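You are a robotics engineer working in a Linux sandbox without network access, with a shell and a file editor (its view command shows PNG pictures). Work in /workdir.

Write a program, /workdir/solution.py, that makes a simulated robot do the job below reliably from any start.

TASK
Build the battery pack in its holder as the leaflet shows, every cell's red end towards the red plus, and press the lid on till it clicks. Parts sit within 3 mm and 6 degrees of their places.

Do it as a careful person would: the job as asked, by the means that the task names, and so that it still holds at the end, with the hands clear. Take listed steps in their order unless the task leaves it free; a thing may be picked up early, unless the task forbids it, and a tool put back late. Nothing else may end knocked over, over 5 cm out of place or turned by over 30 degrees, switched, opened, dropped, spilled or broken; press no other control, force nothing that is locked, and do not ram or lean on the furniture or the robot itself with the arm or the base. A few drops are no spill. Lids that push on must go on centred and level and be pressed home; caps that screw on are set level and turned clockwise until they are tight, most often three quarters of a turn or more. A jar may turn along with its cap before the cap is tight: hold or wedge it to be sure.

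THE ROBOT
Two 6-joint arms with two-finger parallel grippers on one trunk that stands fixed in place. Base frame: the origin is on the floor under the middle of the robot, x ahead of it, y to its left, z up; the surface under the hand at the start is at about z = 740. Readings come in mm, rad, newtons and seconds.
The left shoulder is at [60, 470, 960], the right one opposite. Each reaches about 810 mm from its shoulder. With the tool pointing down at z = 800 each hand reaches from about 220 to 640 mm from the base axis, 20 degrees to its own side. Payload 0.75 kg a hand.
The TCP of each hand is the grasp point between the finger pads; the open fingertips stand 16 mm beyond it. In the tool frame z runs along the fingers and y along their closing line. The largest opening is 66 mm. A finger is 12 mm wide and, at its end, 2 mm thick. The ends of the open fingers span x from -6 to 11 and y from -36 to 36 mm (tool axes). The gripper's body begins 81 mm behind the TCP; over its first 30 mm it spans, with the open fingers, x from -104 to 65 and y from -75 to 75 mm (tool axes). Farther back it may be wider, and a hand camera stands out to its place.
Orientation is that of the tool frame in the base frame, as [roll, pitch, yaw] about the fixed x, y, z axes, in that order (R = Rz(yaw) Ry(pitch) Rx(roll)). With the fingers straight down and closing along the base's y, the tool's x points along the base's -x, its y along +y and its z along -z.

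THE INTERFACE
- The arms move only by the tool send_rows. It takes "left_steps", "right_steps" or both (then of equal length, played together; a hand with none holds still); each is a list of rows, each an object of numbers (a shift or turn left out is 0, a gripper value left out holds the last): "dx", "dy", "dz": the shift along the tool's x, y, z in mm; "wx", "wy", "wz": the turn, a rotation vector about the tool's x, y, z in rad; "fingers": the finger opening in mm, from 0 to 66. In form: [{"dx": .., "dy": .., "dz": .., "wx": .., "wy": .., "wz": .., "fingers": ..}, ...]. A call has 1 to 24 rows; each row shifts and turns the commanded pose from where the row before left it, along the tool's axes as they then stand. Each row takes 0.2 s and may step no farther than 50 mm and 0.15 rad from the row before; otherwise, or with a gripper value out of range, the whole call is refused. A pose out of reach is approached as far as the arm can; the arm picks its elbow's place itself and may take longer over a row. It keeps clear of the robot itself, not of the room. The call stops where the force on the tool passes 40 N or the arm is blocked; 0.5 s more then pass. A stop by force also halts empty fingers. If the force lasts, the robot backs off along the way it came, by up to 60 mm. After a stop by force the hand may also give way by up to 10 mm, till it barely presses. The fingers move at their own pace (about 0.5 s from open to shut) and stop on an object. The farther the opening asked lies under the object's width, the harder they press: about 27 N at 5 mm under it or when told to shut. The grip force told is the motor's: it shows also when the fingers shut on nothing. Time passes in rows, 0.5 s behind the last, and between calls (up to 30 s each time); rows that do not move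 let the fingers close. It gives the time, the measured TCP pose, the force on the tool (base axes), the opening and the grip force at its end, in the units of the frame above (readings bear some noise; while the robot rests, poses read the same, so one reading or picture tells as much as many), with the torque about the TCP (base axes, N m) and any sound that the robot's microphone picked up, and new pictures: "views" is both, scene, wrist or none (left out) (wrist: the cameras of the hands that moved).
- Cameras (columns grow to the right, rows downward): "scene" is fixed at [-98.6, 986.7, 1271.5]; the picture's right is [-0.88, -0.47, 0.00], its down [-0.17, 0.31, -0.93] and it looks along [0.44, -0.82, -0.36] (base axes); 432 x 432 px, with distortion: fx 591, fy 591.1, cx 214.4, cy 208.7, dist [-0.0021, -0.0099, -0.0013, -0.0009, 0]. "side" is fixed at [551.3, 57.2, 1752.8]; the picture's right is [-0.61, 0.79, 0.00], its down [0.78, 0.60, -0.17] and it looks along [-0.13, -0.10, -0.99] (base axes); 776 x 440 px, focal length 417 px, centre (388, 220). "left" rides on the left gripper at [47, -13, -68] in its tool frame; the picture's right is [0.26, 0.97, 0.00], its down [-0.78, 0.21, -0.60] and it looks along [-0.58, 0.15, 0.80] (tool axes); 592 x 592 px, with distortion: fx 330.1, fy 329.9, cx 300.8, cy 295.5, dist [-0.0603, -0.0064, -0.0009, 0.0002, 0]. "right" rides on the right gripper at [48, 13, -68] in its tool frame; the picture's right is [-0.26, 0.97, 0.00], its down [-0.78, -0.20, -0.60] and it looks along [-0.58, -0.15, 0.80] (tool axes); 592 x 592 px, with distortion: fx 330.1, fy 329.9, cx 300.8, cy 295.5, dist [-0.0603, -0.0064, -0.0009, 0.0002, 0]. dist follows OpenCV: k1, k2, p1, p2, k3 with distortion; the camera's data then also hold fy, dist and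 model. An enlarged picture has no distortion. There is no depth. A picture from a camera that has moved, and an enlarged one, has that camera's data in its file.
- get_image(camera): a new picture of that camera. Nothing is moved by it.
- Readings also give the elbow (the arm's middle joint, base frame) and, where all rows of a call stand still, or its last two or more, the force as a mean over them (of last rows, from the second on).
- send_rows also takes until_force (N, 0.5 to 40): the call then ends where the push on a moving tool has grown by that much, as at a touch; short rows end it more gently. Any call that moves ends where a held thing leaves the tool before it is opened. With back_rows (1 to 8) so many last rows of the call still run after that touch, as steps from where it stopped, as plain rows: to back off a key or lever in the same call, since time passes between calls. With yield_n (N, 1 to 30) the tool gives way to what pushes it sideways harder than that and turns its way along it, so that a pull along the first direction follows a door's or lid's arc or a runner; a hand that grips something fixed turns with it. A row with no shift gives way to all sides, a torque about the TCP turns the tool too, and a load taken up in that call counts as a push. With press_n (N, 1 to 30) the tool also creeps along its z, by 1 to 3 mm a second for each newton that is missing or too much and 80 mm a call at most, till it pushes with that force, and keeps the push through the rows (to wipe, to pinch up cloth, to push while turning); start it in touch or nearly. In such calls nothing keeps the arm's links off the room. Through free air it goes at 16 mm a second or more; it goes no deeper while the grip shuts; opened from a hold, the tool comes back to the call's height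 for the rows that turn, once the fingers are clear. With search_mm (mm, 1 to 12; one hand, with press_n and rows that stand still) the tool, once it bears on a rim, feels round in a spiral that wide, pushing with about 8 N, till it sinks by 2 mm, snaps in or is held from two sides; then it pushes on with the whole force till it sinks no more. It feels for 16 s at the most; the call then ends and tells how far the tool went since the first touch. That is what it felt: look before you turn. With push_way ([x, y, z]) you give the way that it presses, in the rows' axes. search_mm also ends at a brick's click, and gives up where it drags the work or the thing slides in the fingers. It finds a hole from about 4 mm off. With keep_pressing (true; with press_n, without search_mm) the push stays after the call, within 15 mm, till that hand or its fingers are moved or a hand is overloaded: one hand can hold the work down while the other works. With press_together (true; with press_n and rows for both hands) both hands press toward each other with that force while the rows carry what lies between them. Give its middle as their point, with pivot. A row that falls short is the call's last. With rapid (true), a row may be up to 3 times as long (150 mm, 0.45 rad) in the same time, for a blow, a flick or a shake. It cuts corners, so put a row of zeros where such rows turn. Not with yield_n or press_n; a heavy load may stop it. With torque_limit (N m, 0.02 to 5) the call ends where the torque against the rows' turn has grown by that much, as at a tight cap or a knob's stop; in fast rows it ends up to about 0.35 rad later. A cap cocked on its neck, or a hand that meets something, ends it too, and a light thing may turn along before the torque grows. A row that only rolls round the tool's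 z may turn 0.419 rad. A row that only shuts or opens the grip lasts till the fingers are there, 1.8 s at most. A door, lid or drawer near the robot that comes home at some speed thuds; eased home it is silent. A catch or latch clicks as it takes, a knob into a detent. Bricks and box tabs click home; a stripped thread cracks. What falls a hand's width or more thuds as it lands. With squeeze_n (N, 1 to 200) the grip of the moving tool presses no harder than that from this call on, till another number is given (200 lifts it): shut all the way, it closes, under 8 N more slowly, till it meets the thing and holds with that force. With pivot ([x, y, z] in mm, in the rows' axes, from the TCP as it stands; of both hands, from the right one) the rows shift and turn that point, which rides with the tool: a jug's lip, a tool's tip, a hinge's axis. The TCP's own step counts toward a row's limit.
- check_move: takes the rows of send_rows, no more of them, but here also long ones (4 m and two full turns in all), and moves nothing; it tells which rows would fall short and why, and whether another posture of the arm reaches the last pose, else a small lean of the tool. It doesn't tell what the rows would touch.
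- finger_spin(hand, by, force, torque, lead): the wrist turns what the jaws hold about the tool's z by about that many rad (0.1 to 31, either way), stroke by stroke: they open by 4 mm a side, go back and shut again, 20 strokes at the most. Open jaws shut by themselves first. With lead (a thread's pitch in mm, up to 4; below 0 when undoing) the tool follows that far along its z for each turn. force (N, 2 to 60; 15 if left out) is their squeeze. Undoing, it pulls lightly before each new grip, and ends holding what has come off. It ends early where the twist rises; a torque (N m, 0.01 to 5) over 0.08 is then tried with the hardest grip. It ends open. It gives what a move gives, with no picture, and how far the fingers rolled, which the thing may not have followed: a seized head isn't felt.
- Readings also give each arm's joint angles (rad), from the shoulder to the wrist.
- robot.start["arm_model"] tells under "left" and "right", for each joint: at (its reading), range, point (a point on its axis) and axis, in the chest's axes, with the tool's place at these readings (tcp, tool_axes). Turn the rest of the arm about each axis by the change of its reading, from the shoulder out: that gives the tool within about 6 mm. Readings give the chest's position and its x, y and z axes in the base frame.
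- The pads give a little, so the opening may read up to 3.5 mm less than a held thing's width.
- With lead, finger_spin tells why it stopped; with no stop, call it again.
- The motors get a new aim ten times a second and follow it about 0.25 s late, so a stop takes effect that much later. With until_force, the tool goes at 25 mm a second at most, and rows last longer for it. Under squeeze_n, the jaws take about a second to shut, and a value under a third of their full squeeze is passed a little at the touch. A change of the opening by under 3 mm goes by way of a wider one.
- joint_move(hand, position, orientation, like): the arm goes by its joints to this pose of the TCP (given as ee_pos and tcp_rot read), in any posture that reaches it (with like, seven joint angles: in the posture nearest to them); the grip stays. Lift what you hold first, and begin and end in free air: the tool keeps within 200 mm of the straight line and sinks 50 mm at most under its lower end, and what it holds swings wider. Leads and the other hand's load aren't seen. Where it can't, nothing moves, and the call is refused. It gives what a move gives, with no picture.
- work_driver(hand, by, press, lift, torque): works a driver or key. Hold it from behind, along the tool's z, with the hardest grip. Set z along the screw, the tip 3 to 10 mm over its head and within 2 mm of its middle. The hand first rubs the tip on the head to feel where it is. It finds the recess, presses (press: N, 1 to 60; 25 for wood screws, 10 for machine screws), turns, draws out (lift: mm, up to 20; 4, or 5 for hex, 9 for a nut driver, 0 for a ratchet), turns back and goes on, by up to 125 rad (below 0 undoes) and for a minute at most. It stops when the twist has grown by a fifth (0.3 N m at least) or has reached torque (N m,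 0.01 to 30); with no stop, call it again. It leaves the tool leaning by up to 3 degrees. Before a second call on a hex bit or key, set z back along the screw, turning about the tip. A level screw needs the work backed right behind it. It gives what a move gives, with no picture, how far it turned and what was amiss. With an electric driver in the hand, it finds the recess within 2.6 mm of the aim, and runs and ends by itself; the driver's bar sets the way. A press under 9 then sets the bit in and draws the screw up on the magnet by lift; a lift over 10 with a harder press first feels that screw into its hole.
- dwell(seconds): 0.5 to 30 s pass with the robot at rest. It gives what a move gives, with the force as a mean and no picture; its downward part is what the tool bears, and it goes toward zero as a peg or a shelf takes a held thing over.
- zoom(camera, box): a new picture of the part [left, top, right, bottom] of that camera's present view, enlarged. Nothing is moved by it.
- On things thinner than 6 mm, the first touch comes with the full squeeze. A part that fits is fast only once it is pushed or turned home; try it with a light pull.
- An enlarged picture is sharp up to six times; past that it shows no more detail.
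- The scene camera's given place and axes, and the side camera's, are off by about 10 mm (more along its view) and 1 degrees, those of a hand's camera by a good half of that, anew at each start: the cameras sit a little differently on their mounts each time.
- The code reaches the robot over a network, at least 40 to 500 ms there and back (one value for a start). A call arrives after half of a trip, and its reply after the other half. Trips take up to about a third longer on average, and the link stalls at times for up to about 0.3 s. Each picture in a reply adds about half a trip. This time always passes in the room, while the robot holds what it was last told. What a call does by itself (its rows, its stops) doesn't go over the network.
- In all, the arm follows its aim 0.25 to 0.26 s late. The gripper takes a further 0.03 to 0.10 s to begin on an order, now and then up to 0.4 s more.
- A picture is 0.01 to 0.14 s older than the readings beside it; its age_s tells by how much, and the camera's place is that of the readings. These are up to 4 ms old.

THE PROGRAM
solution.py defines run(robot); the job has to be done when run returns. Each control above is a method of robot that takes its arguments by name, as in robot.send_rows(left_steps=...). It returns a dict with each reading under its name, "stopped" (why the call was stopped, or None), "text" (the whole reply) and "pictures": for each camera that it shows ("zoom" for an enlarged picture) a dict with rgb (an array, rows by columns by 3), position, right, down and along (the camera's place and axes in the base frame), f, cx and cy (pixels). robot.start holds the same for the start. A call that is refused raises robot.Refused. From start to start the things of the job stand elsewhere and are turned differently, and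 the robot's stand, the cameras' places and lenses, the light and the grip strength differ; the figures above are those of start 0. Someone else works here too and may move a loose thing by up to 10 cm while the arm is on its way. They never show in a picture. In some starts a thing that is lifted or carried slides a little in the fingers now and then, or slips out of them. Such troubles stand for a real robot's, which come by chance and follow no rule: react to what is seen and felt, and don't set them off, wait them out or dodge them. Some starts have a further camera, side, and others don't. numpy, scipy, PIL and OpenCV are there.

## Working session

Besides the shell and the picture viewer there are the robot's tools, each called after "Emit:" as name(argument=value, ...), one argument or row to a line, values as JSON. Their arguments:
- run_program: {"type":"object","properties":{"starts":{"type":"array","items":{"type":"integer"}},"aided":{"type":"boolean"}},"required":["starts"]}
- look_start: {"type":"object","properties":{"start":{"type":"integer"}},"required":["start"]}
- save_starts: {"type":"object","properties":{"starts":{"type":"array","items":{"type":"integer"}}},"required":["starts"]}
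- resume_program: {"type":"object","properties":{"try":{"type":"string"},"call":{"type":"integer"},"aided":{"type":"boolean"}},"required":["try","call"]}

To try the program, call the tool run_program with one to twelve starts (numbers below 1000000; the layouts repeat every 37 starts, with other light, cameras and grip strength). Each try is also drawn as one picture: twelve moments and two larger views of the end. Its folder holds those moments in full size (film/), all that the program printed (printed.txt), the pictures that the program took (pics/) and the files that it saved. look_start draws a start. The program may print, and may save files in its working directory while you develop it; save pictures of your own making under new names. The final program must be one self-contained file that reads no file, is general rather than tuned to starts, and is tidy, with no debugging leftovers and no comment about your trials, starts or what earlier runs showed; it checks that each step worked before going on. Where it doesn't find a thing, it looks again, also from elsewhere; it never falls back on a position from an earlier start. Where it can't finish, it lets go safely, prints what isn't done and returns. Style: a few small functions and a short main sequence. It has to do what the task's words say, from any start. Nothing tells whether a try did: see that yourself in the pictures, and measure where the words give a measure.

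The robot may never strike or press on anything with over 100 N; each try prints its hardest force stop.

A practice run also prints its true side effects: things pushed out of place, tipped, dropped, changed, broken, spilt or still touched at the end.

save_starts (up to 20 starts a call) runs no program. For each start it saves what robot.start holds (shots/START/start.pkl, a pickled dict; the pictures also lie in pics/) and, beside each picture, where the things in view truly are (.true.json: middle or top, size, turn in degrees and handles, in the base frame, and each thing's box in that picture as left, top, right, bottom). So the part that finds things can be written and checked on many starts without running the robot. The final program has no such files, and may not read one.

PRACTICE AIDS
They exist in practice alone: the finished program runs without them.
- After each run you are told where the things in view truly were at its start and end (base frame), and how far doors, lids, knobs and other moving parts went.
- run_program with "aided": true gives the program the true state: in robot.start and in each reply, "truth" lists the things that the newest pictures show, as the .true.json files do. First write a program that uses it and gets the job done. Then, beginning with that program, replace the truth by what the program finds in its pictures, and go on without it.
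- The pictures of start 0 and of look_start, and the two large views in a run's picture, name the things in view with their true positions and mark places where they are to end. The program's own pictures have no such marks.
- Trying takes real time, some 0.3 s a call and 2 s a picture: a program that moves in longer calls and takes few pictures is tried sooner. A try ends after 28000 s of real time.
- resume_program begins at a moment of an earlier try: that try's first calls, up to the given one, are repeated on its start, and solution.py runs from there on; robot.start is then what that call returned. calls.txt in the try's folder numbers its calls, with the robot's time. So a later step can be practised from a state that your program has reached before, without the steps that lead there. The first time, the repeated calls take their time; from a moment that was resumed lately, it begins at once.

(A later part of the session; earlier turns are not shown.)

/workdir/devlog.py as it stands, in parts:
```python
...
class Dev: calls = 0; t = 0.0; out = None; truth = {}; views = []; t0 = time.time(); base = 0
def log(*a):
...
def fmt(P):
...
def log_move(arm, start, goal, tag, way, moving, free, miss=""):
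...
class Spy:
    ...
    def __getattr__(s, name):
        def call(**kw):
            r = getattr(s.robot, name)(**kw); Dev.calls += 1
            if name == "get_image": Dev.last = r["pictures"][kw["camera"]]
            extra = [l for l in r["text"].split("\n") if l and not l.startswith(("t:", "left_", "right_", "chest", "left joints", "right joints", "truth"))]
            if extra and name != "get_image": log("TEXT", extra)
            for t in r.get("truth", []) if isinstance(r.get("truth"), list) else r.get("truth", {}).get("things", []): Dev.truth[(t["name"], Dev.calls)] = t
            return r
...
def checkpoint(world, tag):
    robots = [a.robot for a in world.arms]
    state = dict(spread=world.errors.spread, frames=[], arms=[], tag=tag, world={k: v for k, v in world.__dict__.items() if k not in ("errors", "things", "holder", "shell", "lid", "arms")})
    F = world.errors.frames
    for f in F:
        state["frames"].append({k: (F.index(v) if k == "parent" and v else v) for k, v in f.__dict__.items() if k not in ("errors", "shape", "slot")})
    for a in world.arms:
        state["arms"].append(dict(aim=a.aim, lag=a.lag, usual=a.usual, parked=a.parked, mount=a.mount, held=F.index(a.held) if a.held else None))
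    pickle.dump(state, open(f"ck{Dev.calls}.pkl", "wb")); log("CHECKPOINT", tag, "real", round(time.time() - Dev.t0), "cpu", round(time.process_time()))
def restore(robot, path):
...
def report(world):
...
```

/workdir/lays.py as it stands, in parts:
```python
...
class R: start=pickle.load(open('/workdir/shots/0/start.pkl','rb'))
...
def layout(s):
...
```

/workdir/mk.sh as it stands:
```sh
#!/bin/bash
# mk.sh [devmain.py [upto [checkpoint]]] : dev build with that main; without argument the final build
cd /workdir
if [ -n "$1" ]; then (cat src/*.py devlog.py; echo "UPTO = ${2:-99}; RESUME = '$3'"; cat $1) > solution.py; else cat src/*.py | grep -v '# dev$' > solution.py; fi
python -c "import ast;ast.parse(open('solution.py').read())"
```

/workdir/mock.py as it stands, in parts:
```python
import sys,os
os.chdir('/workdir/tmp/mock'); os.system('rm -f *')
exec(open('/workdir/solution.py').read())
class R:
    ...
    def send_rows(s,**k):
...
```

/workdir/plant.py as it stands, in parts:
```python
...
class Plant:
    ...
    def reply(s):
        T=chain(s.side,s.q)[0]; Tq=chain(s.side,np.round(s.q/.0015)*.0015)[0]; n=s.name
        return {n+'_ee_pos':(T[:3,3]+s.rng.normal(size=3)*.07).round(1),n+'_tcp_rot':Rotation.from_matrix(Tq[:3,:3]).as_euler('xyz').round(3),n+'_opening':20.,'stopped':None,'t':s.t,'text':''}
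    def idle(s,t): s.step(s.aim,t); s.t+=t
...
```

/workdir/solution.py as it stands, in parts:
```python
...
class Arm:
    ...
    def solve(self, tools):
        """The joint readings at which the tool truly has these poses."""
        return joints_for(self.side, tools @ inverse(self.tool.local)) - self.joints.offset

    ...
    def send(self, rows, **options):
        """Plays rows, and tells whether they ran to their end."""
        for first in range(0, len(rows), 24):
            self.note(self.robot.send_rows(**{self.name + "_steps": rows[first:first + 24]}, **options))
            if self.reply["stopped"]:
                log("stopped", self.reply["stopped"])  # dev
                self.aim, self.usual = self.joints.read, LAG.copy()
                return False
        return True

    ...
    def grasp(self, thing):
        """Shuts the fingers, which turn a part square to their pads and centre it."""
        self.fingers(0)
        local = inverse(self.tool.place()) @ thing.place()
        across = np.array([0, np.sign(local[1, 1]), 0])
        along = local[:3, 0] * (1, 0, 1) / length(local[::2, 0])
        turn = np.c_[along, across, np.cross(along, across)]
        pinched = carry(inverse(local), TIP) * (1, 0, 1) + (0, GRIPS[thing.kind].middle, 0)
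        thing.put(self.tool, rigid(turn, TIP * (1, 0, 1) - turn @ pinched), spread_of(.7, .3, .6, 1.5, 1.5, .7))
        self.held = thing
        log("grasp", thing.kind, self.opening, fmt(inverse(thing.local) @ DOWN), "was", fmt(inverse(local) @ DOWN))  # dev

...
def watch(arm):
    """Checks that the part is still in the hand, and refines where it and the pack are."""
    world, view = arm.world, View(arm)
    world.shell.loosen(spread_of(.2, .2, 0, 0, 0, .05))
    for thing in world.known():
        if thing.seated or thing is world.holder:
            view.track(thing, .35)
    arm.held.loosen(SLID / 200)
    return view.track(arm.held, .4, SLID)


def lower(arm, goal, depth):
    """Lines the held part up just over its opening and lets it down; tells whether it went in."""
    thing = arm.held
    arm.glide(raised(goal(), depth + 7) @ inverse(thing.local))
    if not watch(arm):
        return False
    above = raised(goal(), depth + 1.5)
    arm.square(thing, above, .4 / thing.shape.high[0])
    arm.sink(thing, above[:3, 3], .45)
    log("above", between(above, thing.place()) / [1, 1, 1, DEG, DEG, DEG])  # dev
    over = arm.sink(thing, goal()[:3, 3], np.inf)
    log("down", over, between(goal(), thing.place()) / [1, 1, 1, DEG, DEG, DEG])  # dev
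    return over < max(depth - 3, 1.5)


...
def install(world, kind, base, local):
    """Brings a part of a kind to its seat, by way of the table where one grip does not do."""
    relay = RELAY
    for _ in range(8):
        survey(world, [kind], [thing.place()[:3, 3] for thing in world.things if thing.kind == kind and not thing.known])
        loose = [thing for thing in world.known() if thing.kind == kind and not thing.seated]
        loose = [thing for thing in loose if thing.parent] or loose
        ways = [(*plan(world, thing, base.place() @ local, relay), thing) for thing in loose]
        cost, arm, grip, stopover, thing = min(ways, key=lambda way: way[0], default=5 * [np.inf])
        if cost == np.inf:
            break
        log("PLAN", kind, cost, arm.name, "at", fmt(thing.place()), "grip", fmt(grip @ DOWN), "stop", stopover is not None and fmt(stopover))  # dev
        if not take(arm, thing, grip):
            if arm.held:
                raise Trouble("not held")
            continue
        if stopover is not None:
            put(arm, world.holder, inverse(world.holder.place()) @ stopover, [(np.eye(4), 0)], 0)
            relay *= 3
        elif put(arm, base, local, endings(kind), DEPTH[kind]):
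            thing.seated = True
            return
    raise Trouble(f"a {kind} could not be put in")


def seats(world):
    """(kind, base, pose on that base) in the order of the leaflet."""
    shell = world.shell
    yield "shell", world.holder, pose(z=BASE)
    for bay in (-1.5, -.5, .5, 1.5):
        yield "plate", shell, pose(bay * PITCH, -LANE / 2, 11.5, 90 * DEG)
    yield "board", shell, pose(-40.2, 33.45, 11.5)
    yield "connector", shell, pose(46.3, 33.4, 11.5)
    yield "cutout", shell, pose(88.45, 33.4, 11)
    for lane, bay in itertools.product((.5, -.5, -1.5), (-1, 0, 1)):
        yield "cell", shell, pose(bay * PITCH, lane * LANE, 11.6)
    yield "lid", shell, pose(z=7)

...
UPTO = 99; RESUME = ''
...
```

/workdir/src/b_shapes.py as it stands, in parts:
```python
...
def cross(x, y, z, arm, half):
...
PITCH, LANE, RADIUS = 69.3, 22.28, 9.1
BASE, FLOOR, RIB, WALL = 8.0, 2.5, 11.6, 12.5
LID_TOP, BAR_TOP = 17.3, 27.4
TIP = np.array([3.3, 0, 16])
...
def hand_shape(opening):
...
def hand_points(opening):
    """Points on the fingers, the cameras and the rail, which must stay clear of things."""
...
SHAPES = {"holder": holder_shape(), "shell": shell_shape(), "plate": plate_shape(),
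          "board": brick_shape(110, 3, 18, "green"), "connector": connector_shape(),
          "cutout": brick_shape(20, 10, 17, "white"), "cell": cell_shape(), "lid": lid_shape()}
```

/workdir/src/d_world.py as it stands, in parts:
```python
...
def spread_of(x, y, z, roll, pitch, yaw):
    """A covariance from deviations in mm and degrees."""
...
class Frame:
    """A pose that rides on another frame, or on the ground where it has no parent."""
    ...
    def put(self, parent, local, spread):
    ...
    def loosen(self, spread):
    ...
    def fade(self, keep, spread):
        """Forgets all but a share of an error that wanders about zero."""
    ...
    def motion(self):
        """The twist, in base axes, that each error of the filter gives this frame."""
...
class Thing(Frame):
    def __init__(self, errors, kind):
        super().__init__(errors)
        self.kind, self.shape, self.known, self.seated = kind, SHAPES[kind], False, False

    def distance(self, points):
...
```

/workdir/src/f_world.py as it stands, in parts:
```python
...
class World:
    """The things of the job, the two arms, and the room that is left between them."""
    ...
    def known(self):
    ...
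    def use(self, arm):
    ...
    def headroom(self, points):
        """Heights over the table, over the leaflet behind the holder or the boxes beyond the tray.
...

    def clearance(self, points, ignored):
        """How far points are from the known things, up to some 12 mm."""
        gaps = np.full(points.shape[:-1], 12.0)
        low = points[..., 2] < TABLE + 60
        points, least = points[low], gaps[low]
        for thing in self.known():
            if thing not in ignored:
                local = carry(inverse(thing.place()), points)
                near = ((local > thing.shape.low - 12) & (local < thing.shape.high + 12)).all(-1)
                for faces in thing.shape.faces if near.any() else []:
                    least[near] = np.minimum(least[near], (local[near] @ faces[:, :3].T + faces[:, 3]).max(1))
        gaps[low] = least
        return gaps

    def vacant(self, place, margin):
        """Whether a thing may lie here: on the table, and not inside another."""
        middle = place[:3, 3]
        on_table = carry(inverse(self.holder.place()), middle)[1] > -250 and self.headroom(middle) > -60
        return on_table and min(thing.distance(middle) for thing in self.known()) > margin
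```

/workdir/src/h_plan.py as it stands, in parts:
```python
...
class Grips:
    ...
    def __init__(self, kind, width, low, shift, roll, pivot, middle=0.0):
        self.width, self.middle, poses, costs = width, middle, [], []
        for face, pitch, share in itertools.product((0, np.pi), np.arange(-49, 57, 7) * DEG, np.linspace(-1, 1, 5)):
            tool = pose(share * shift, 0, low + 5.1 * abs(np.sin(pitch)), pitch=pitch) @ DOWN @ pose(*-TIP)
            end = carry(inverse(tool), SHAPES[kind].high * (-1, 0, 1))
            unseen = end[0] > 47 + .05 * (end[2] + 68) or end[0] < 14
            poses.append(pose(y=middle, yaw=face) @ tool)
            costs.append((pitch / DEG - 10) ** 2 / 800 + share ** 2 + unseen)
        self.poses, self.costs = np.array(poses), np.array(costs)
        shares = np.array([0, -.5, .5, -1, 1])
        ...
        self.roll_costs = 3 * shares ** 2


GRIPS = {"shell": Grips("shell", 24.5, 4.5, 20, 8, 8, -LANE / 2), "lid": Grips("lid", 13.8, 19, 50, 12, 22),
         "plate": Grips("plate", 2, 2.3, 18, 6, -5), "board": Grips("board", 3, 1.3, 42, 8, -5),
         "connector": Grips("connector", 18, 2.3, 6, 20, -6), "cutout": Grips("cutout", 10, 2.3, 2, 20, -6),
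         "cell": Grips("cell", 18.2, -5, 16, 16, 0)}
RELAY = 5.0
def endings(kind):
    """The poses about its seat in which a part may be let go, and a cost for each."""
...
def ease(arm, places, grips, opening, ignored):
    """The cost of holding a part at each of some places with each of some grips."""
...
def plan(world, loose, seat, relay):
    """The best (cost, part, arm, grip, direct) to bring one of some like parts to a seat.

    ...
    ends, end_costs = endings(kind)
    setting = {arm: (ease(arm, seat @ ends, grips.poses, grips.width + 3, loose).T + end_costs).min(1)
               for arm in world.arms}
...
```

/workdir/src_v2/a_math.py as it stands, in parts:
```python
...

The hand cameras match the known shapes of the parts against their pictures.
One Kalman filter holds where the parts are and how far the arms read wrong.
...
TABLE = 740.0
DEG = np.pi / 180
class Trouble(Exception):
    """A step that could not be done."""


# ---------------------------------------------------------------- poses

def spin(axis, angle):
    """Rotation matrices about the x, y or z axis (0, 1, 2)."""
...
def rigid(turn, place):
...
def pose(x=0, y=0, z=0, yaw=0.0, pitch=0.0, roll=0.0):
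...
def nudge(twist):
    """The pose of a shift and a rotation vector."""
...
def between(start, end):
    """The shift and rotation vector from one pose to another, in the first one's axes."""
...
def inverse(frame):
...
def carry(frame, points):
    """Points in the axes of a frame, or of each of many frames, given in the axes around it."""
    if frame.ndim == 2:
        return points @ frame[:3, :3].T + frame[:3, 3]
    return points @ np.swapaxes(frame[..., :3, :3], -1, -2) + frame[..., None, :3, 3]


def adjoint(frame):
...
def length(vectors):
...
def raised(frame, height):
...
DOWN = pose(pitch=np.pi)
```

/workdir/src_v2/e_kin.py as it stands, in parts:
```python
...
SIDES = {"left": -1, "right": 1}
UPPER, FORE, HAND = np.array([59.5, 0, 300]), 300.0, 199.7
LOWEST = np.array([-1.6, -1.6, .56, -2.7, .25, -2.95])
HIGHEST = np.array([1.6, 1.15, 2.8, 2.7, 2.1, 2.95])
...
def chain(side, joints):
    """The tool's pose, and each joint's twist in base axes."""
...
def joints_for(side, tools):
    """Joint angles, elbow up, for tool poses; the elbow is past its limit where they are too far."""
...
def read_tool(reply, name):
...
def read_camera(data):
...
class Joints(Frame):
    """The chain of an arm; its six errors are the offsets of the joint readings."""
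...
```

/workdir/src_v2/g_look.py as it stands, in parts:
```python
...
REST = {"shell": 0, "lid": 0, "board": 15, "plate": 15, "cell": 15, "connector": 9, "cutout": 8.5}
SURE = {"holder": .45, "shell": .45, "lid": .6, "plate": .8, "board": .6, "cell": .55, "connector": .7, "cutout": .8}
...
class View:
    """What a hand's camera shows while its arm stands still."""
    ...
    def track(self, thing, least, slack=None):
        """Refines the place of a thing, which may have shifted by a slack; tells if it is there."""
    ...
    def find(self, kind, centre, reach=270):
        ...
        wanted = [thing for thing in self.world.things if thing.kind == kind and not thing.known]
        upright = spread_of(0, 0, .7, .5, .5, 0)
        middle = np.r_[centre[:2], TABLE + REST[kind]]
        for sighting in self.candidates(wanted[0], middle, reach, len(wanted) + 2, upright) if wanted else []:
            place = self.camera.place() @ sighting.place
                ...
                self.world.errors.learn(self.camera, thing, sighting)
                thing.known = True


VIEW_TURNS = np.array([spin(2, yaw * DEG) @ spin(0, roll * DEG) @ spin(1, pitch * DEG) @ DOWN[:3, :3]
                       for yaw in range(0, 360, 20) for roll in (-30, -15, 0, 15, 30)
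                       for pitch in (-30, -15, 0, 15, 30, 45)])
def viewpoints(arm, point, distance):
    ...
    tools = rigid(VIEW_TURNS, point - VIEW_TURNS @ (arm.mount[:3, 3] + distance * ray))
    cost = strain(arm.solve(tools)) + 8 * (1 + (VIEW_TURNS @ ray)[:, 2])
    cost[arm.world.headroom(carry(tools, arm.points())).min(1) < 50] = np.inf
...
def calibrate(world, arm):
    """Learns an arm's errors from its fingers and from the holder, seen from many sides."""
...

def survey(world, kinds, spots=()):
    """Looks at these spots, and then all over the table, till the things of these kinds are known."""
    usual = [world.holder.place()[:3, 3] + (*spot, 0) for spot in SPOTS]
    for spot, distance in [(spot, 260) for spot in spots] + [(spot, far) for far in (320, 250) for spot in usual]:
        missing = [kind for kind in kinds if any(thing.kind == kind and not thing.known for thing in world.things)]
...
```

```bash
cd /workdir; cat > src/f_arm.py <<'E'

# ---------------------------------------------------------------- moving an arm

SAG = np.array([1, 1.024, 1, 1, 1, 1])
CREEP = np.array([.04, .016, .14, .02, .08, .01])
NUDGES = rigid(np.broadcast_to(np.eye(3), (15 * 15 * 25, 3, 3)), np.mgrid[-7:8, -7:8, -20:5].reshape(3, -1).T)
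WEIGHTS = np.array([1, 1, .4, 50, 50, 40])
PLAY = spread_of(.4, .4, .4, .12, .12, .12)
BULK = np.array([[-104, 0, -94], [70, 0, -85], [0, 75, -90], [0, -75, -90], [0, 0, -HAND]])
TRUNK = 200
ROW = ("dx", "dy", "dz", "wx", "wy", "wz")


def slack(joints):
    """How far friction keeps each joint from its aim."""
    return 1e-3 * np.array([3.1, 14.2 + 12.6 * joints[1], 8.7, 2.8, 5.2, 4.2])


class Arm:
    """An arm with soft joints, which stick within some slack of their aim and creep from there."""

    def __init__(self, world, robot, name):
        self.world, self.robot, self.name, self.side = world, robot, name, SIDES[name]
        tool = read_tool(robot.start, name)
        self.mount = inverse(tool) @ read_camera(robot.start["pictures"][name])
        self.joints = Joints(world.errors, self.side, tool)
        self.tool = Frame(world.errors, self.joints, spread=PLAY)
        self.camera = Frame(world.errors, self.tool, self.mount, spread_of(4, 4, 7, .4, .4, .4))
        self.aim, self.held, self.parked = self.joints.read, None, False
        self.note(robot.start)

    def note(self, reply):
        self.stands_at(read_tool(reply, self.name))
        self.reply, self.opening = reply, reply[self.name + "_opening"]
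        self.tool.shape = hand_shape(round(self.opening, 1))

    def stands_at(self, tool):
        read = joints_for(self.side, tool)
        self.tool.fade(np.exp(-length(read - self.joints.read) / .8), PLAY)
        self.joints.read = read

    def solve(self, tools):
        """The joint readings at which the tool truly has these poses."""
        return joints_for(self.side, tools @ inverse(self.tool.local)) - self.joints.offset

    def strain(self, tools):
        """A cost that grows near the joints' limits and near the trunk, and is endless past them."""
        joints = self.solve(tools)
        trunk = length(carry(tools, BULK)[..., :2]).min(-1, keepdims=True) - TRUNK
        spare = np.concatenate([np.minimum(joints - LOWEST, HIGHEST - joints), trunk / 60], -1)
        return np.where(spare.min(-1) > 0, (1 - spare / .5).clip(0) ** 2 @ (2, 2, 3, 1, 2, 1, 4), np.inf)

    def rows(self, aim):
        for count in itertools.count(1):
            poses = [chain(self.side, joints)[0] for joints in np.linspace(self.aim, aim, count + 1)]
            steps = np.array([between(*pair) for pair in itertools.pairwise(poses)])
            if length(steps[:, :3]).max() < 45 and length(steps[:, 3:]).max() < .14:
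                self.aim = aim
                return [dict(zip(ROW, step)) for step in steps.round(6).tolist()]

    def send(self, rows, **options):
        """Plays rows, and tells whether they ran to their end."""
        for first in range(0, len(rows), 24):
            self.note(self.robot.send_rows(**{self.name + "_steps": rows[first:first + 24]}, **options))
            if self.reply["stopped"]:
                self.aim = self.joints.read
                return False
        return True

    def follow(self, path, free=True):
        """Leads the joints through readings, each aim set beyond them by the slack."""
        rows, last = [], self.joints.read
        start = last  # dev
        for joints in path:
            way = np.sign(joints - last) * (abs(joints - last) > 1.5e-3)
            taut, aim = (np.where(way, (at + way * slack(at)) / SAG, self.aim) for at in (last, joints))
            if abs(taut - self.aim).max() > .008 and abs(joints - last).max() < .08:
                rows += self.rows(taut)
            rows += self.rows(aim)
            last = np.where(way, joints, last)
        ended = self.send(rows)
        log_move(self, start, last, "F", way < 0, way != 0, free)  # dev
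        if ended and free:
            miss = (self.joints.read - last) * abs(way)
            self.aim = self.aim + miss - .4 * miss.clip(-.015, .015)
        return ended

    def glide(self, *goals, free=True):
        """Goes straight from pose to pose."""
        poses = []
        for start, goal in itertools.pairwise((self.tool.place(), *goals)):
            twist = between(start, goal)
            count = int(max(length(twist[:3]), 100 * length(twist[3:])) / 6) + 1
            poses += [start @ nudge(twist * share) for share in np.linspace(0, 1, count + 1)[1:]]
        return self.follow(self.solve(np.array(poses)), free)

    def lift(self, height):
        """Goes straight up; the first stretch may still be in touch with something."""
        start = self.tool.place()
        self.glide(raised(start, 14), free=False)
        self.glide(raised(start, height))

    def shift(self, frame, goal, free=True):
        """Takes a frame on the tool to a pose close by. The aim does not turn, which would jolt the arm."""
        start, room = self.joints.read, slack(self.joints.read)
        effect = adjoint(inverse(frame.place())) @ self.joints.motion()[:, self.joints.slot] * WEIGHTS[:, None]
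        aims = joints_for(self.side, NUDGES @ chain(self.side, self.aim)[0])
        pulls = aims * SAG - start
        moves = pulls - (1 - CREEP) * pulls.clip(-room, room)
        unsure = .11 * (pulls.clip(-room, room) - (self.aim * SAG - start).clip(-room, room))
        misses = moves @ effect.T - between(frame.place(), goal) * WEIGHTS
        best = (length(misses) ** 2 + unsure ** 2 @ (effect ** 2).sum(0)).argmin()
        ended = self.send(self.rows(aims[best]))
        log_move(self, start, start + moves[best], "S", moves[best] < 0, abs(pulls[best]) > room, free, between(goal, frame.place())[:3])  # dev
        if ended and free:
            self.aim = self.aim + np.where(abs(pulls[best]) > room, .7, .3) * (self.joints.read - start - moves[best])

    def square(self, frame, goal, tolerance):
        """Comes down on a pose anew till a frame on the tool is turned like it, to within an angle."""
        for _ in range(4):
            log("square", between(frame.place(), goal) / [1, 1, 1, DEG, DEG, DEG])  # dev
            miss = between(frame.place(), goal)
            if length(miss[3:] * (.3, .5, 1)) < tolerance and length(miss[:3]) < 6:
                return
            tool = goal @ inverse(frame.place()) @ self.tool.place()
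            self.glide(raised(tool, 7), tool)

    def approach(self, frame, goal, tolerance):
        """Lets a frame on the tool down to a pose in short steps; gives how far off it ends sideways."""
        for _ in range(7):
            miss = frame.place()[:3, 3] - goal[:3, 3]
            if miss[2] < 1.2 and (length(miss[:2]) < tolerance or miss[2] < -1.2):
                break
            self.shift(frame, raised(goal, max(0, miss[2] - 3)))
        return length((frame.place() - goal)[:2, 3])

    def points(self):
        points = hand_points(self.opening)
        if self.held:
            points = np.r_[points, carry(self.held.local, self.held.shape.corners)]
        return points

    def route(self, goal):
        """Tool poses that lead up, over and down to a pose."""
        start, end = self.joints.read, self.solve(goal)
        route = np.linspace(start, end, int(abs(end - start).max() / .09) + 2) + self.joints.offset
        tools = np.array([chain(self.side, joints)[0] for joints in route]) @ self.tool.local
        lifts = maximum_filter1d((55 - self.world.headroom(carry(tools, self.points())).min(1)).clip(0), 3)
        poses = [raised(tools[0], lift) for lift in np.arange(20, lifts[0], 20)]
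        poses += [raised(tool, lift) for tool, lift in zip(tools, lifts)]
        return np.array(poses + [raised(goal, lift) for lift in np.arange(0, lifts[-1], 20)[::-1]])

    def travel(self, goal):
        self.parked = False
        for _ in range(4):
            ended = self.follow(self.solve(self.route(goal)))
            if self.held:
                self.check_hold()
            if ended and length(between(self.tool.place(), goal)[:3]) < 15:
                return
        raise Trouble("an arm is held up")

    def park(self):
        if not self.parked:
            self.travel(pose(290, -400 * self.side, 1000, .3 * self.side) @ DOWN)
            self.parked = True

    def fingers(self, opening):
        if not self.send([{"fingers": float(opening)}]):
            self.send([{"fingers": float(opening)}])

    def grasp(self, thing):
        """Shuts the fingers, which turn a part square to their pads and centre it."""
        self.fingers(0)
        local = inverse(self.tool.place()) @ thing.place()
        across = np.array([0, np.sign(local[1, 1]), 0])
        along = local[:3, 0] * (1, 0, 1) / length(local[::2, 0])
        turn = np.c_[along, across, np.cross(along, across)]
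        pinched = carry(inverse(local), TIP) * (1, 0, 1) + (0, GRIPS[thing.kind].middle, 0)
        thing.put(self.tool, rigid(turn, TIP * (1, 0, 1) - turn @ pinched), spread_of(.7, .3, .6, 1.5, 1.5, .7))
        self.held = thing
        log("grasp", thing.kind, self.opening, fmt(inverse(thing.local) @ DOWN), "was", fmt(inverse(local) @ DOWN))  # dev

    def check_hold(self):
        if self.opening < GRIPS[self.held.kind].width / 2:
            thing, self.held = self.held, None
            thing.lose()
            raise Setback(f"the {thing.kind} is not in the hand")
E
cat > src/i_hands.py <<'E'

# ---------------------------------------------------------------- taking and putting

MOVED = spread_of(6, 4, 2, .5, .5, 4)
JOLTED = spread_of(1.5, 1.5, 1, 3, 3, 2)
SLID = spread_of(3, .3, 3, 1, 6, 1)
DEPTH = {"shell": 6.1, "plate": 10, "board": 8, "connector": 10, "cutout": 8, "cell": 18, "lid": 5.5}
OFFSETS = ((0, 0), (0, 0), (1, 0), (-1, 0), (0, .9), (0, -.9), (1.6, .6), (-1.6, -.6))


def hover(arm, thing, grip):
    """Brings the open hand over its grip on a part, and sees exactly where that part is."""
    arm.world.use(arm).travel(raised(thing.place() @ grip, 35))
    arm.fingers(66)
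    thing.loosen(spread_of(.7, .7, .5, .1, .1, .5))
    if not View(arm).track(thing, .75 * SURE[thing.kind], MOVED):
        thing.lose()
        raise Setback(f"the {thing.kind} is no longer where it was")


def reach(arm, goal, opening):
    arm.fingers(opening)
    arm.glide(raised(goal, 9))
    arm.square(arm.tool, raised(goal, 9), DEG)
    arm.approach(arm.tool, raised(goal, 2.5), 1.5)
    arm.approach(arm.tool, goal, 1.5)


def take(arm, thing, grip):
    """Looks at a part from close by, grips it and lifts it."""
    hover(arm, thing, grip)
    reach(arm, thing.place() @ grip, GRIPS[thing.kind].width + 10)
    if thing.parent is None and thing.place()[2, 3] > TABLE + 12:
        arm.world.stands.append(thing.place()[:3, 3])
    arm.grasp(thing)
    arm.lift(34)
    watch(arm)


def see_pack(view):
    world = view.world
    world.shell.loosen(spread_of(.2, .2, 0, 0, 0, .05))
    for thing in world.known():
        if thing.seated or thing is world.holder:
            view.track(thing, .35)


def watch(arm):
    """Checks that the part is still in the hand, and refines where it and the pack are."""
    arm.check_hold()
    view = View(arm)
    see_pack(view)
    arm.held.loosen(SLID / 200)
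    view.track(arm.held, .4, SLID)


def release(arm, base, rest, opening):
    """Lets go, and tells whether the part then is at a pose on a base."""
    thing, arm.held = arm.held, None
    arm.fingers(opening)
    thing.put(base, rest, JOLTED / 4)
    arm.lift(34)
    arm.fingers(66)
    view = View(arm)
    see_pack(view)
    if not view.track(thing, .7 * SURE[thing.kind], JOLTED):
        thing.lose()
        return False
    miss = between(rest, thing.local)
    log("rest", thing.kind, thing.known, miss / [1, 1, 1, DEG, DEG, DEG])  # dev
    return length(miss[:3]) < 2.5 and length(miss[4:]) < 5 * DEG


def easiest(arm, places, costs):
    """Which of some poses the held part is best brought to; None if the hand reaches none."""
    thing = arm.held
    costs = costs + ease(arm, places, inverse(thing.local)[None], GRIPS[thing.kind].width + 4, [thing])[:, 0]
    log("easiest", costs.min(), fmt(places[costs.argmin()]))  # dev
    return costs.argmin() if costs.min() < np.inf else None


def set_down(arm, places, costs):
    """Stands the held part on the table."""
    thing, holder = arm.held, arm.world.holder
    choice = easiest(arm, places, costs.clip(None, 100))
    if choice is None:
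        raise Trouble(f"there is no place for the {thing.kind}")
    place = places[choice]
    arm.travel(raised(place, 22) @ inverse(thing.local))
    watch(arm)
    arm.glide(raised(place, 9) @ inverse(thing.local))
    arm.square(thing, raised(place, 9), .6 * DEG)
    place = pose(*(thing.place() - place)[:2, 3]) @ place
    arm.approach(thing, raised(place, 1.5), np.inf)
    arm.shift(thing, raised(thing.place(), place[2, 3] - thing.place()[2, 3] - .2), free=False)
    log("table", between(place, thing.place()) / [1, 1, 1, DEG, DEG, DEG])  # dev
    release(arm, holder, inverse(holder.place()) @ pose(*(thing.place() - place)[:2, 3]) @ place, 66)


def enter(arm, rim, depth):
    """Lines the held part up over the rim of its opening and lets it down; tells whether it went in."""
    thing = arm.held
    arm.square(thing, raised(rim, 11), .4 / thing.shape.high[0])
    arm.approach(thing, raised(rim, 4.5), 1.5)
    aside = arm.approach(thing, raised(rim, 1.8), .6)
    log("above", between(rim, thing.place()) / [1, 1, 1, DEG, DEG, DEG])  # dev
    if aside > 1:
        return False
    arm.shift(thing, raised(rim, -4), free=False)
    for _ in range(2):
        inside = rim[2, 3] - thing.place()[2, 3]
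        if 1.5 < inside < depth - 1.7:
            arm.shift(thing, raised(thing.place(), max(inside - depth + .7, -5)), free=False)
    log("down", depth, between(rim, thing.place()) / [1, 1, 1, DEG, DEG, DEG])  # dev
    return rim[2, 3] - thing.place()[2, 3] > depth / 2


def insert(arm, base, seat):
    """Puts the held part into its seat on a base; gives the pose that it will rest in, or None."""
    thing = arm.held
    ends, costs = endings(thing.kind)
    choice = easiest(arm, base.place() @ seat @ ends, costs)
    if choice is None:
        return None
    end = ends[choice]
    depth = DEPTH[thing.kind] - end[2, 3] * (thing.kind == "cell")

    def rim(offset=(0, 0)):
        return raised(base.place() @ seat @ pose(*offset) @ end, depth)

    aside = -70 * (thing.kind in ("shell", "lid"))
    arm.travel(pose(x=aside, z=22) @ rim() @ inverse(thing.local))
    watch(arm)
    for offset in OFFSETS:
        arm.glide(*(raised(rim(offset), height) @ inverse(thing.local) for height in (20, 11)))
        watch(arm)
        if enter(arm, rim(offset), depth):
            return seat @ pose(yaw=np.pi * (end[0, 0] < 0))
        arm.lift(20)
    return None


def press(arm):
    """Presses the held lid down, harder and harder, till it clicks."""
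    down = (arm.tool.place()[:3, :3].T @ (0, 0, -1)).tolist()
    for force in (6, 12, 20, 30):
        arm.send(16 * [{"dz": 0}], press_n=force, push_way=down)
        log("press", force, fmt(inverse(arm.world.shell.place()) @ arm.held.place()), arm.reply[arm.name + "_force"], arm.reply[arm.name + "_moment"], 1e3 * (arm.joints.read - arm.aim), arm.opening)  # dev
        if "click" in arm.reply["text"]:
            return True
    return False


def draw_nearer(world, lid):
    """Hooks the bar of a lid that lies too far for a grip, and draws it towards the robot."""
    away = pose(yaw=np.pi * (lid.place()[0, 1] < 0))
    hooks = away @ np.array([pose(x, 26, LID_TOP + 2.5 + 5.1 * np.sin(lean * DEG), yaw * DEG, lean * DEG)
                             @ pose(yaw=face) @ DOWN @ pose(*-TIP) for x in (-50, -25, 0, 25, 50)
                             for yaw in range(-120, -59, 15) for lean in range(14, 50, 7) for face in (0, np.pi)])
    arm = world.arms[int(lid.place()[1, 3] < 0)]
    costs = ease(arm, lid.place()[None], hooks, 0, [])[0]
    if costs.min() == np.inf:
        raise Trouble("the lid is out of reach")
    log("HOOK", costs.min(), fmt(lid.place()), fmt(hooks[costs.argmin()] @ DOWN))  # dev
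    hover(arm, lid, hooks[costs.argmin()])
    reach(arm, lid.place() @ hooks[costs.argmin()], 0)
    pulled = pose(*(lid.place() @ away)[:3, 1] * -38) @ arm.tool.place()
    arm.glide(pulled, pose(*(lid.place() @ away)[:3, 1] * 6) @ raised(pulled, 4), free=False)
    arm.lift(34)
    arm.fingers(66)
    lid.lose()


def install(world, kind, base, seat):
    """Brings a part of a kind to its seat, by way of the table where one grip does not do."""
    relay = RELAY
    for _ in range(8):
        survey(world, [kind])
        loose = [thing for thing in world.known() if thing.kind == kind and not thing.seated]
        loose = [thing for thing in loose if thing.parent] or loose
        if not loose:
            break
        cost, thing, arm, grip, direct, stops = plan(world, loose, base.place() @ seat, relay)
        log("PLAN", kind, cost, arm.name, "at", fmt(thing.place()), "grip", fmt(grip @ DOWN), "direct", direct)  # dev
        try:
            if cost > 25 and kind == "lid":
                draw_nearer(world, thing)
                continue
            if cost == np.inf:
                break
            take(arm, thing, grip)
            rest = insert(arm, base, seat) if direct else None
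            if rest is None:
                set_down(arm, *stops)
                relay *= 3
                continue
            clicked = kind != "lid" or press(arm)
            if release(arm, base, rest, GRIPS[kind].width + GRIPS[kind].spare) and clicked:
                thing.seated = True
                return
            if kind == "lid":  # dev
                break  # dev
        except Setback as setback:
            print("Trying again:", setback)
            arm.fingers(66)
    raise Trouble(f"a {kind} could not be put in")


def seats(world):
    """(kind, base, pose on that base) in the order of the leaflet."""
    shell = world.shell
    yield "shell", world.holder, pose(z=BASE)
    for bay in (-1.5, -.5, .5, 1.5):
        yield "plate", shell, pose(bay * (PITCH - .2), -LANE / 2, 11.5, 90 * DEG)
    yield "board", shell, pose(-40.2, 33.45, 11.5)
    yield "connector", shell, pose(46.3, 33.4, 11.5)
    yield "cutout", shell, pose(88.45, 33.4, 11)
    for lane, bay in itertools.product((.5, -.5, -1.5), range(3)):
        tops = sorted(carry(thing.local, np.array([0, 0, 9]))[0] for thing in world.things if thing.kind == "plate")
        middle = np.clip((tops[bay] + tops[bay + 1]) / 2, (bay - 1) * PITCH - 1, (bay - 1) * PITCH + 1)
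        yield "cell", shell, pose(middle, lane * LANE, 11.6)
    yield "lid", shell, pose(z=7)
E
python - <<'E'
def sub(p,*pairs):
    p='/workdir/'+p; s=open(p).read()
    for a,b in pairs:
        assert a in s,(p,a); s=s.replace(a,b)
    open(p,'w').write(s)
sub('src/a_math.py',('''    """A step that could not be done."""
''','''    """A step that could not be done."""


class Setback(Trouble):
    """A step that went wrong but can be begun again."""
'''))
sub('src/d_world.py',('''        self.kind, self.shape, self.known, self.seated = kind, SHAPES[kind], False, False
''','''        self.kind, self.shape = kind, SHAPES[kind]
        self.known = self.lost = self.seated = False

    def lose(self):
        """Keeps no more than the place where the thing was last."""
        log("LOST", self.kind, fmt(self.place()))  # dev
        self.put(None, self.place(), 0)
        self.known, self.lost, self.seated = False, True, False
'''))
sub('src/h_plan.py',('''        self.width, self.middle, poses, costs = width, middle, [], []
''','''        self.width, self.middle, self.spare = width, middle, 4 if kind == "cell" else 9
        poses, costs = [], []
'''),('grips.width + 3, loose','grips.width + grips.spare, loose'))
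sub('src/i_hands.py',('''    thing = arm.held
    costs = costs + ease(arm, places, inverse(thing.local)[None], GRIPS[thing.kind].width + 4, [thing])[:, 0]''','''    thing, grips = arm.held, GRIPS[arm.held.kind]
    costs = costs + ease(arm, places, inverse(thing.local)[None], grips.width + grips.spare, [thing])[:, 0]'''))
sub('src/g_look.py',('cost = strain(arm.solve(tools)) + 8','cost = arm.strain(tools) + 8'),
('''        upright = spread_of(0, 0, .7, .5, .5, 0)
        middle = np.r_[centre[:2], TABLE + REST[kind]]
''','''        unsure = any(thing.lost for thing in wanted) and REST[kind] == 15
        upright = spread_of(0, 0, 4 if unsure else .7, .5, .5, 0)
        middle = np.r_[centre[:2], TABLE + REST[kind] - 4 * unsure]
'''),
('''                thing.known = True

''','''                thing.known = True
                if kind in ("connector", "cutout", "cell") and not thing.lost:
                    self.world.bare.append(thing.place()[:3, 3])

'''),
('''def survey(world, kinds, spots=()):
    """Looks at these spots, and then all over the table, till the things of these kinds are known."""
''','''def survey(world, kinds):
    """Looks where things were last, and then all over the table, till those of these kinds are known."""
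    spots = [(*thing.place()[:2, 3], TABLE) for thing in world.things if thing.kind in kinds and thing.lost]
'''),('[(spot, 260) for spot in spots]','[(np.array(spot), 260) for spot in spots]'))
sub('devlog.py',('dict(aim=a.aim, lag=a.lag, usual=a.usual, parked','dict(aim=a.aim, parked'),
('''            if extra and name''','''            if name == "send_rows" and ("press_n" in kw or r["stopped"]): extra = extra or ["-"]
            if extra and name'''))
E
cat > m3.py <<'E'
def run(robot):
    robot = Spy(robot); done = 0
    try:
        if RESUME:
            world = restore(robot, RESUME); done = sum(t.seated for t in world.things); Dev.calls = int(RESUME.split("ck")[-1][:-4])
        else:
            world = World(robot)
            for arm in world.arms: calibrate(world, arm)
            survey(world, REST)
            checkpoint(world, "surveyed"); report(world)
        for k, (kind, base, local) in enumerate(seats(world)):
            if done <= k < UPTO:
                if kind == "lid": world.lid.lose()
                install(world, kind, base, local)
                checkpoint(world, kind)
        for arm in world.arms: arm.park()
    except Exception: print(traceback.format_exc()[-400:]); log(traceback.format_exc())
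    report(world); print("seated", sum(t.seated for t in world.things), "calls", Dev.calls)
E
./mk.sh m3.py; cat tmp/tp2.txt; cat mock.py | head -60
```

```text
0 (509,-9) sh3r 1l 2l 6l 6l* bo3l co7l* cu7l* 7r 2r 6r 7r 3r li4l
1 (559,44) sh14l* 1l 2l 5l 8l* bo5l co10l cu12l* 9r* 6r 8r* 10r* 16r* liinfl
2 (559,40) sh4l 1l 2l 5l 7l* bo5l co13l* cu27l* 9r* 5r 8r* 8r* 12r* li5l
import sys,os
os.chdir('/workdir/tmp/mock'); os.system('rm -f *')
exec(open('/workdir/solution.py').read())
class R:
    Refused=Exception
    def __init__(s,k): s.start=pickle.load(open(f'/workdir/shots/{k}/start.pkl','rb')); s.n=0
    def send_rows(s,**k):
        s.n+=1
        if s.n>8: raise KeyboardInterrupt
        return s.start
    def get_image(s,camera): return s.start
try: run(R(int(sys.argv[1])))
except KeyboardInterrupt: pass
print(open('log.txt').read()[:3500])
```

```bash
cd /workdir; pkill -f tp2.py; cat > t6.py <<'E'
from lays import *
import cProfile,pstats
w=layout(1); S=list(seats(w))
for kind,base,local in S[:8]:
    t=[t for t in w.known() if t.kind==kind and not t.seated][0]; t.put(base,local,0); t.seated=True
kind,base,local=S[8]
cProfile.run("plan(w,[t for t in w.known() if t.kind==kind],base.place()@local,5)",'tmp/prof'); pstats.Stats('tmp/prof').sort_stats('tottime').print_stats(7)
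E
python t6.py | tail -14
```

```text
   Ordered by: internal time
   List reduced from 101 to 7 due to restriction <7>

   ncalls  tottime  percall  cumtime  percall filename:lineno(function)
       22    1.500    0.068    3.164    0.144 /workdir/src/f_world.py:41(clearance)
      494    1.480    0.003    1.480    0.003 /workdir/src/a_math.py:69(carry)
     1260    0.870    0.001    0.870    0.001 {method 'reduce' of 'numpy.ufunc' objects}
       44    0.158    0.004    0.285    0.006 /workdir/src/e_kin.py:27(joints_for)
       22    0.104    0.005    0.277    0.013 /workdir/src/f_world.py:27(headroom)
     1333    0.096    0.000    0.104    0.000 /workdir/src/a_math.py:32(spin)
       22    0.076    0.003    4.540    0.206 /workdir/src/h_plan.py:46(ease)
```

```bash
cd /workdir; cat > sub.py <<'E'
def sub(p,*pairs):
    p='/workdir/'+p; s=open(p).read()
    for a,b in pairs:
        assert s.count(a)>=1,(p,a); s=s.replace(a,b)
    open(p,'w').write(s)
def block(p,start,end,new):
    p='/workdir/'+p; s=open(p).read(); i=s.index(start); j=s.index(end,i+1) if end else len(s)
    open(p,'w').write(s[:i]+new+s[j:])
E
python - <<'E'
from sub import *
block('src/f_world.py','    def clearance','    def vacant','''    def clearance(self, points, ignored):
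        """How far points are from the known things, up to 10 mm."""
        flat = points.reshape(-1, 3)
        x, y, z = flat.T.astype("f4", order="C")
        gaps = np.full(len(flat), 10.0)
        for thing in self.known():
            if thing not in ignored:
                corners = carry(thing.place(), thing.shape.corners).astype("f4")
                low, high = corners.min(0) - 10, corners.max(0) + 10
                near = np.flatnonzero((z < high[2]) & (x > low[0]) & (x < high[0]) & (y > low[1]) & (y < high[1]))
                local = carry(inverse(thing.place()), flat[near]).T
                for faces in thing.shape.faces:
                    gaps[near] = np.minimum(gaps[near], (faces[:, :3] @ local + faces[:, 3:]).max(0))
        return gaps.reshape(points.shape[:-1])

''')
sub('src/a_math.py',("points @ frame[:3, :3].T + frame[:3, 3]","points @ frame[:3, :3].T.copy() + frame[:3, 3]"),("points @ np.swapaxes(frame[..., :3, :3], -1, -2) +","points @ np.swapaxes(frame[..., :3, :3], -1, -2).copy() +"))
E
python t6.py | tail -10
cat > mock2.py <<'E'
# whole job on the offline plant, with perfect sight
from lays import *
import dev,plant,traceback
from multiprocessing import Pool
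class Bot:
    Refused=Exception
    def __init__(s,seed):
        s.p={n:plant.Plant(seed,n,read_tool(R.start,n)) for n in SIDES}; s.open={n:66. for n in SIDES}; s.width=0; s.calls=0; s.low=1e9; s.far=0
    def send_rows(s,**k):
        n=next(n for n in SIDES if n+'_steps' in k); s.calls+=1; s.p[n].trace=[]; r=s.p[n].send_rows(**k)
        for row in k[n+'_steps']:
            assert length([row.get(a,0) for a in ROW[:3]])<=50 and length([row.get(a,0) for a in ROW[3:]])<=.15
            if 'fingers' in row: s.open[n]=row['fingers'] or s.width
        r[n+'_opening']=s.open[n]; r[n+'_force']=r[n+'_moment']=0; r['text']='click' if 'press_n' in k else ''
        s.far=max(s.far,(LOWEST-np.array(s.p[n].trace)).max(),(np.array(s.p[n].trace)-HIGHEST).max())
        return r
class FakeView:
    def __init__(s,arm): s.world=arm.world
    def track(s,*a): return True
def f(seed):
    w=layout(seed); b=Bot(seed); out=[]; w.bare=[t.place()[:3,3] for t in w.things if t.kind in('connector','cutout','cell')]
    for a in w.arms: a.robot=b
    def lg(*a):
        if a[0]=='PLAN': out.append('%s%.0f%s%s'%(a[1][:2] if a[1] not in('plate','cell') else '',a[2],a[3][0],'' if a[-1] else '*'))
        if a[0]=='HOOK': out.append('hook%.0f'%a[1]); w.lid.local=pose(-25)@w.lid.local
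    def sv(w,kinds):
        for t in w.things: t.known=True
    dev.log=lg; dev.View=FakeView; dev.survey=sv; dev.fmt=lambda P:''
    try:
        for kind,base,local in seats(w):
            b.width=GRIPS[kind].width; install(w,kind,base,local)
    except Trouble as e: out.append(str(e))
    return '%d (%d,%d) '%(seed,*w.holder.place()[:2,3])+' '.join(out)+' calls %d over %.2f'%(b.calls,b.far)
for l in Pool(2).imap(f,[int(a) for a in sys.argv[1:]] or range(37)): print(l,flush=True)
E
time python mock2.py 4 33
```

```text
   ncalls  tottime  percall  cumtime  percall filename:lineno(function)
      858    0.409    0.000    0.425    0.000 /workdir/src/a_math.py:69(carry)
       22    0.148    0.007    0.252    0.011 /workdir/src/f_world.py:41(clearance)
     2138    0.125    0.000    0.125    0.000 {method 'reduce' of 'numpy.ufunc' objects}
       22    0.114    0.005    0.306    0.014 /workdir/src/f_world.py:27(headroom)
       44    0.106    0.002    0.198    0.005 /workdir/src/e_kin.py:27(joints_for)
       22    0.083    0.004    1.332    0.061 /workdir/src/h_plan.py:46(ease)
     1333    0.061    0.000    0.067    0.000 /workdir/src/a_math.py:32(spin)


4 (559,93) sh3l 1l 2l 4l 9l bo3l co12l cu9l 4l 6l 10r 8r* 3l 9r* 3l 10r 8r* 2l 9r* 3l 11r* 4l li4l calls 563 over 0.00
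33 (559,-60) sh6r 3l 9l* 4r 7l* 2r 7l* 1r bo17l* bo9r co8l* co3r cu4r 9r 4r 3r 7r 4r 2r 7r 4r 3r liinfl hook4 liinfl hook3 li19l* li4r calls 648 over 0.14
real	0m58.695s
user	1m12.282s
sys	0m10.639s
```

```bash
cd /workdir; sed -i 's/s.far=max(s.far,(LOWEST-np.array(s.p\[n\].trace)).max(),(np.array(s.p\[n\].trace)-HIGHEST).max())/s.far=np.maximum(s.far,np.maximum(LOWEST-np.array(s.p[n].trace),np.array(s.p[n].trace)-HIGHEST).max(0))/; s/over %.2f/over %s/; s/Pool(2)/Pool(1)/' mock2.py; (nice python mock2.py > tmp/mock2.txt 2>&1 &); ./mk.sh m3.py
```

```text
(no output)
```

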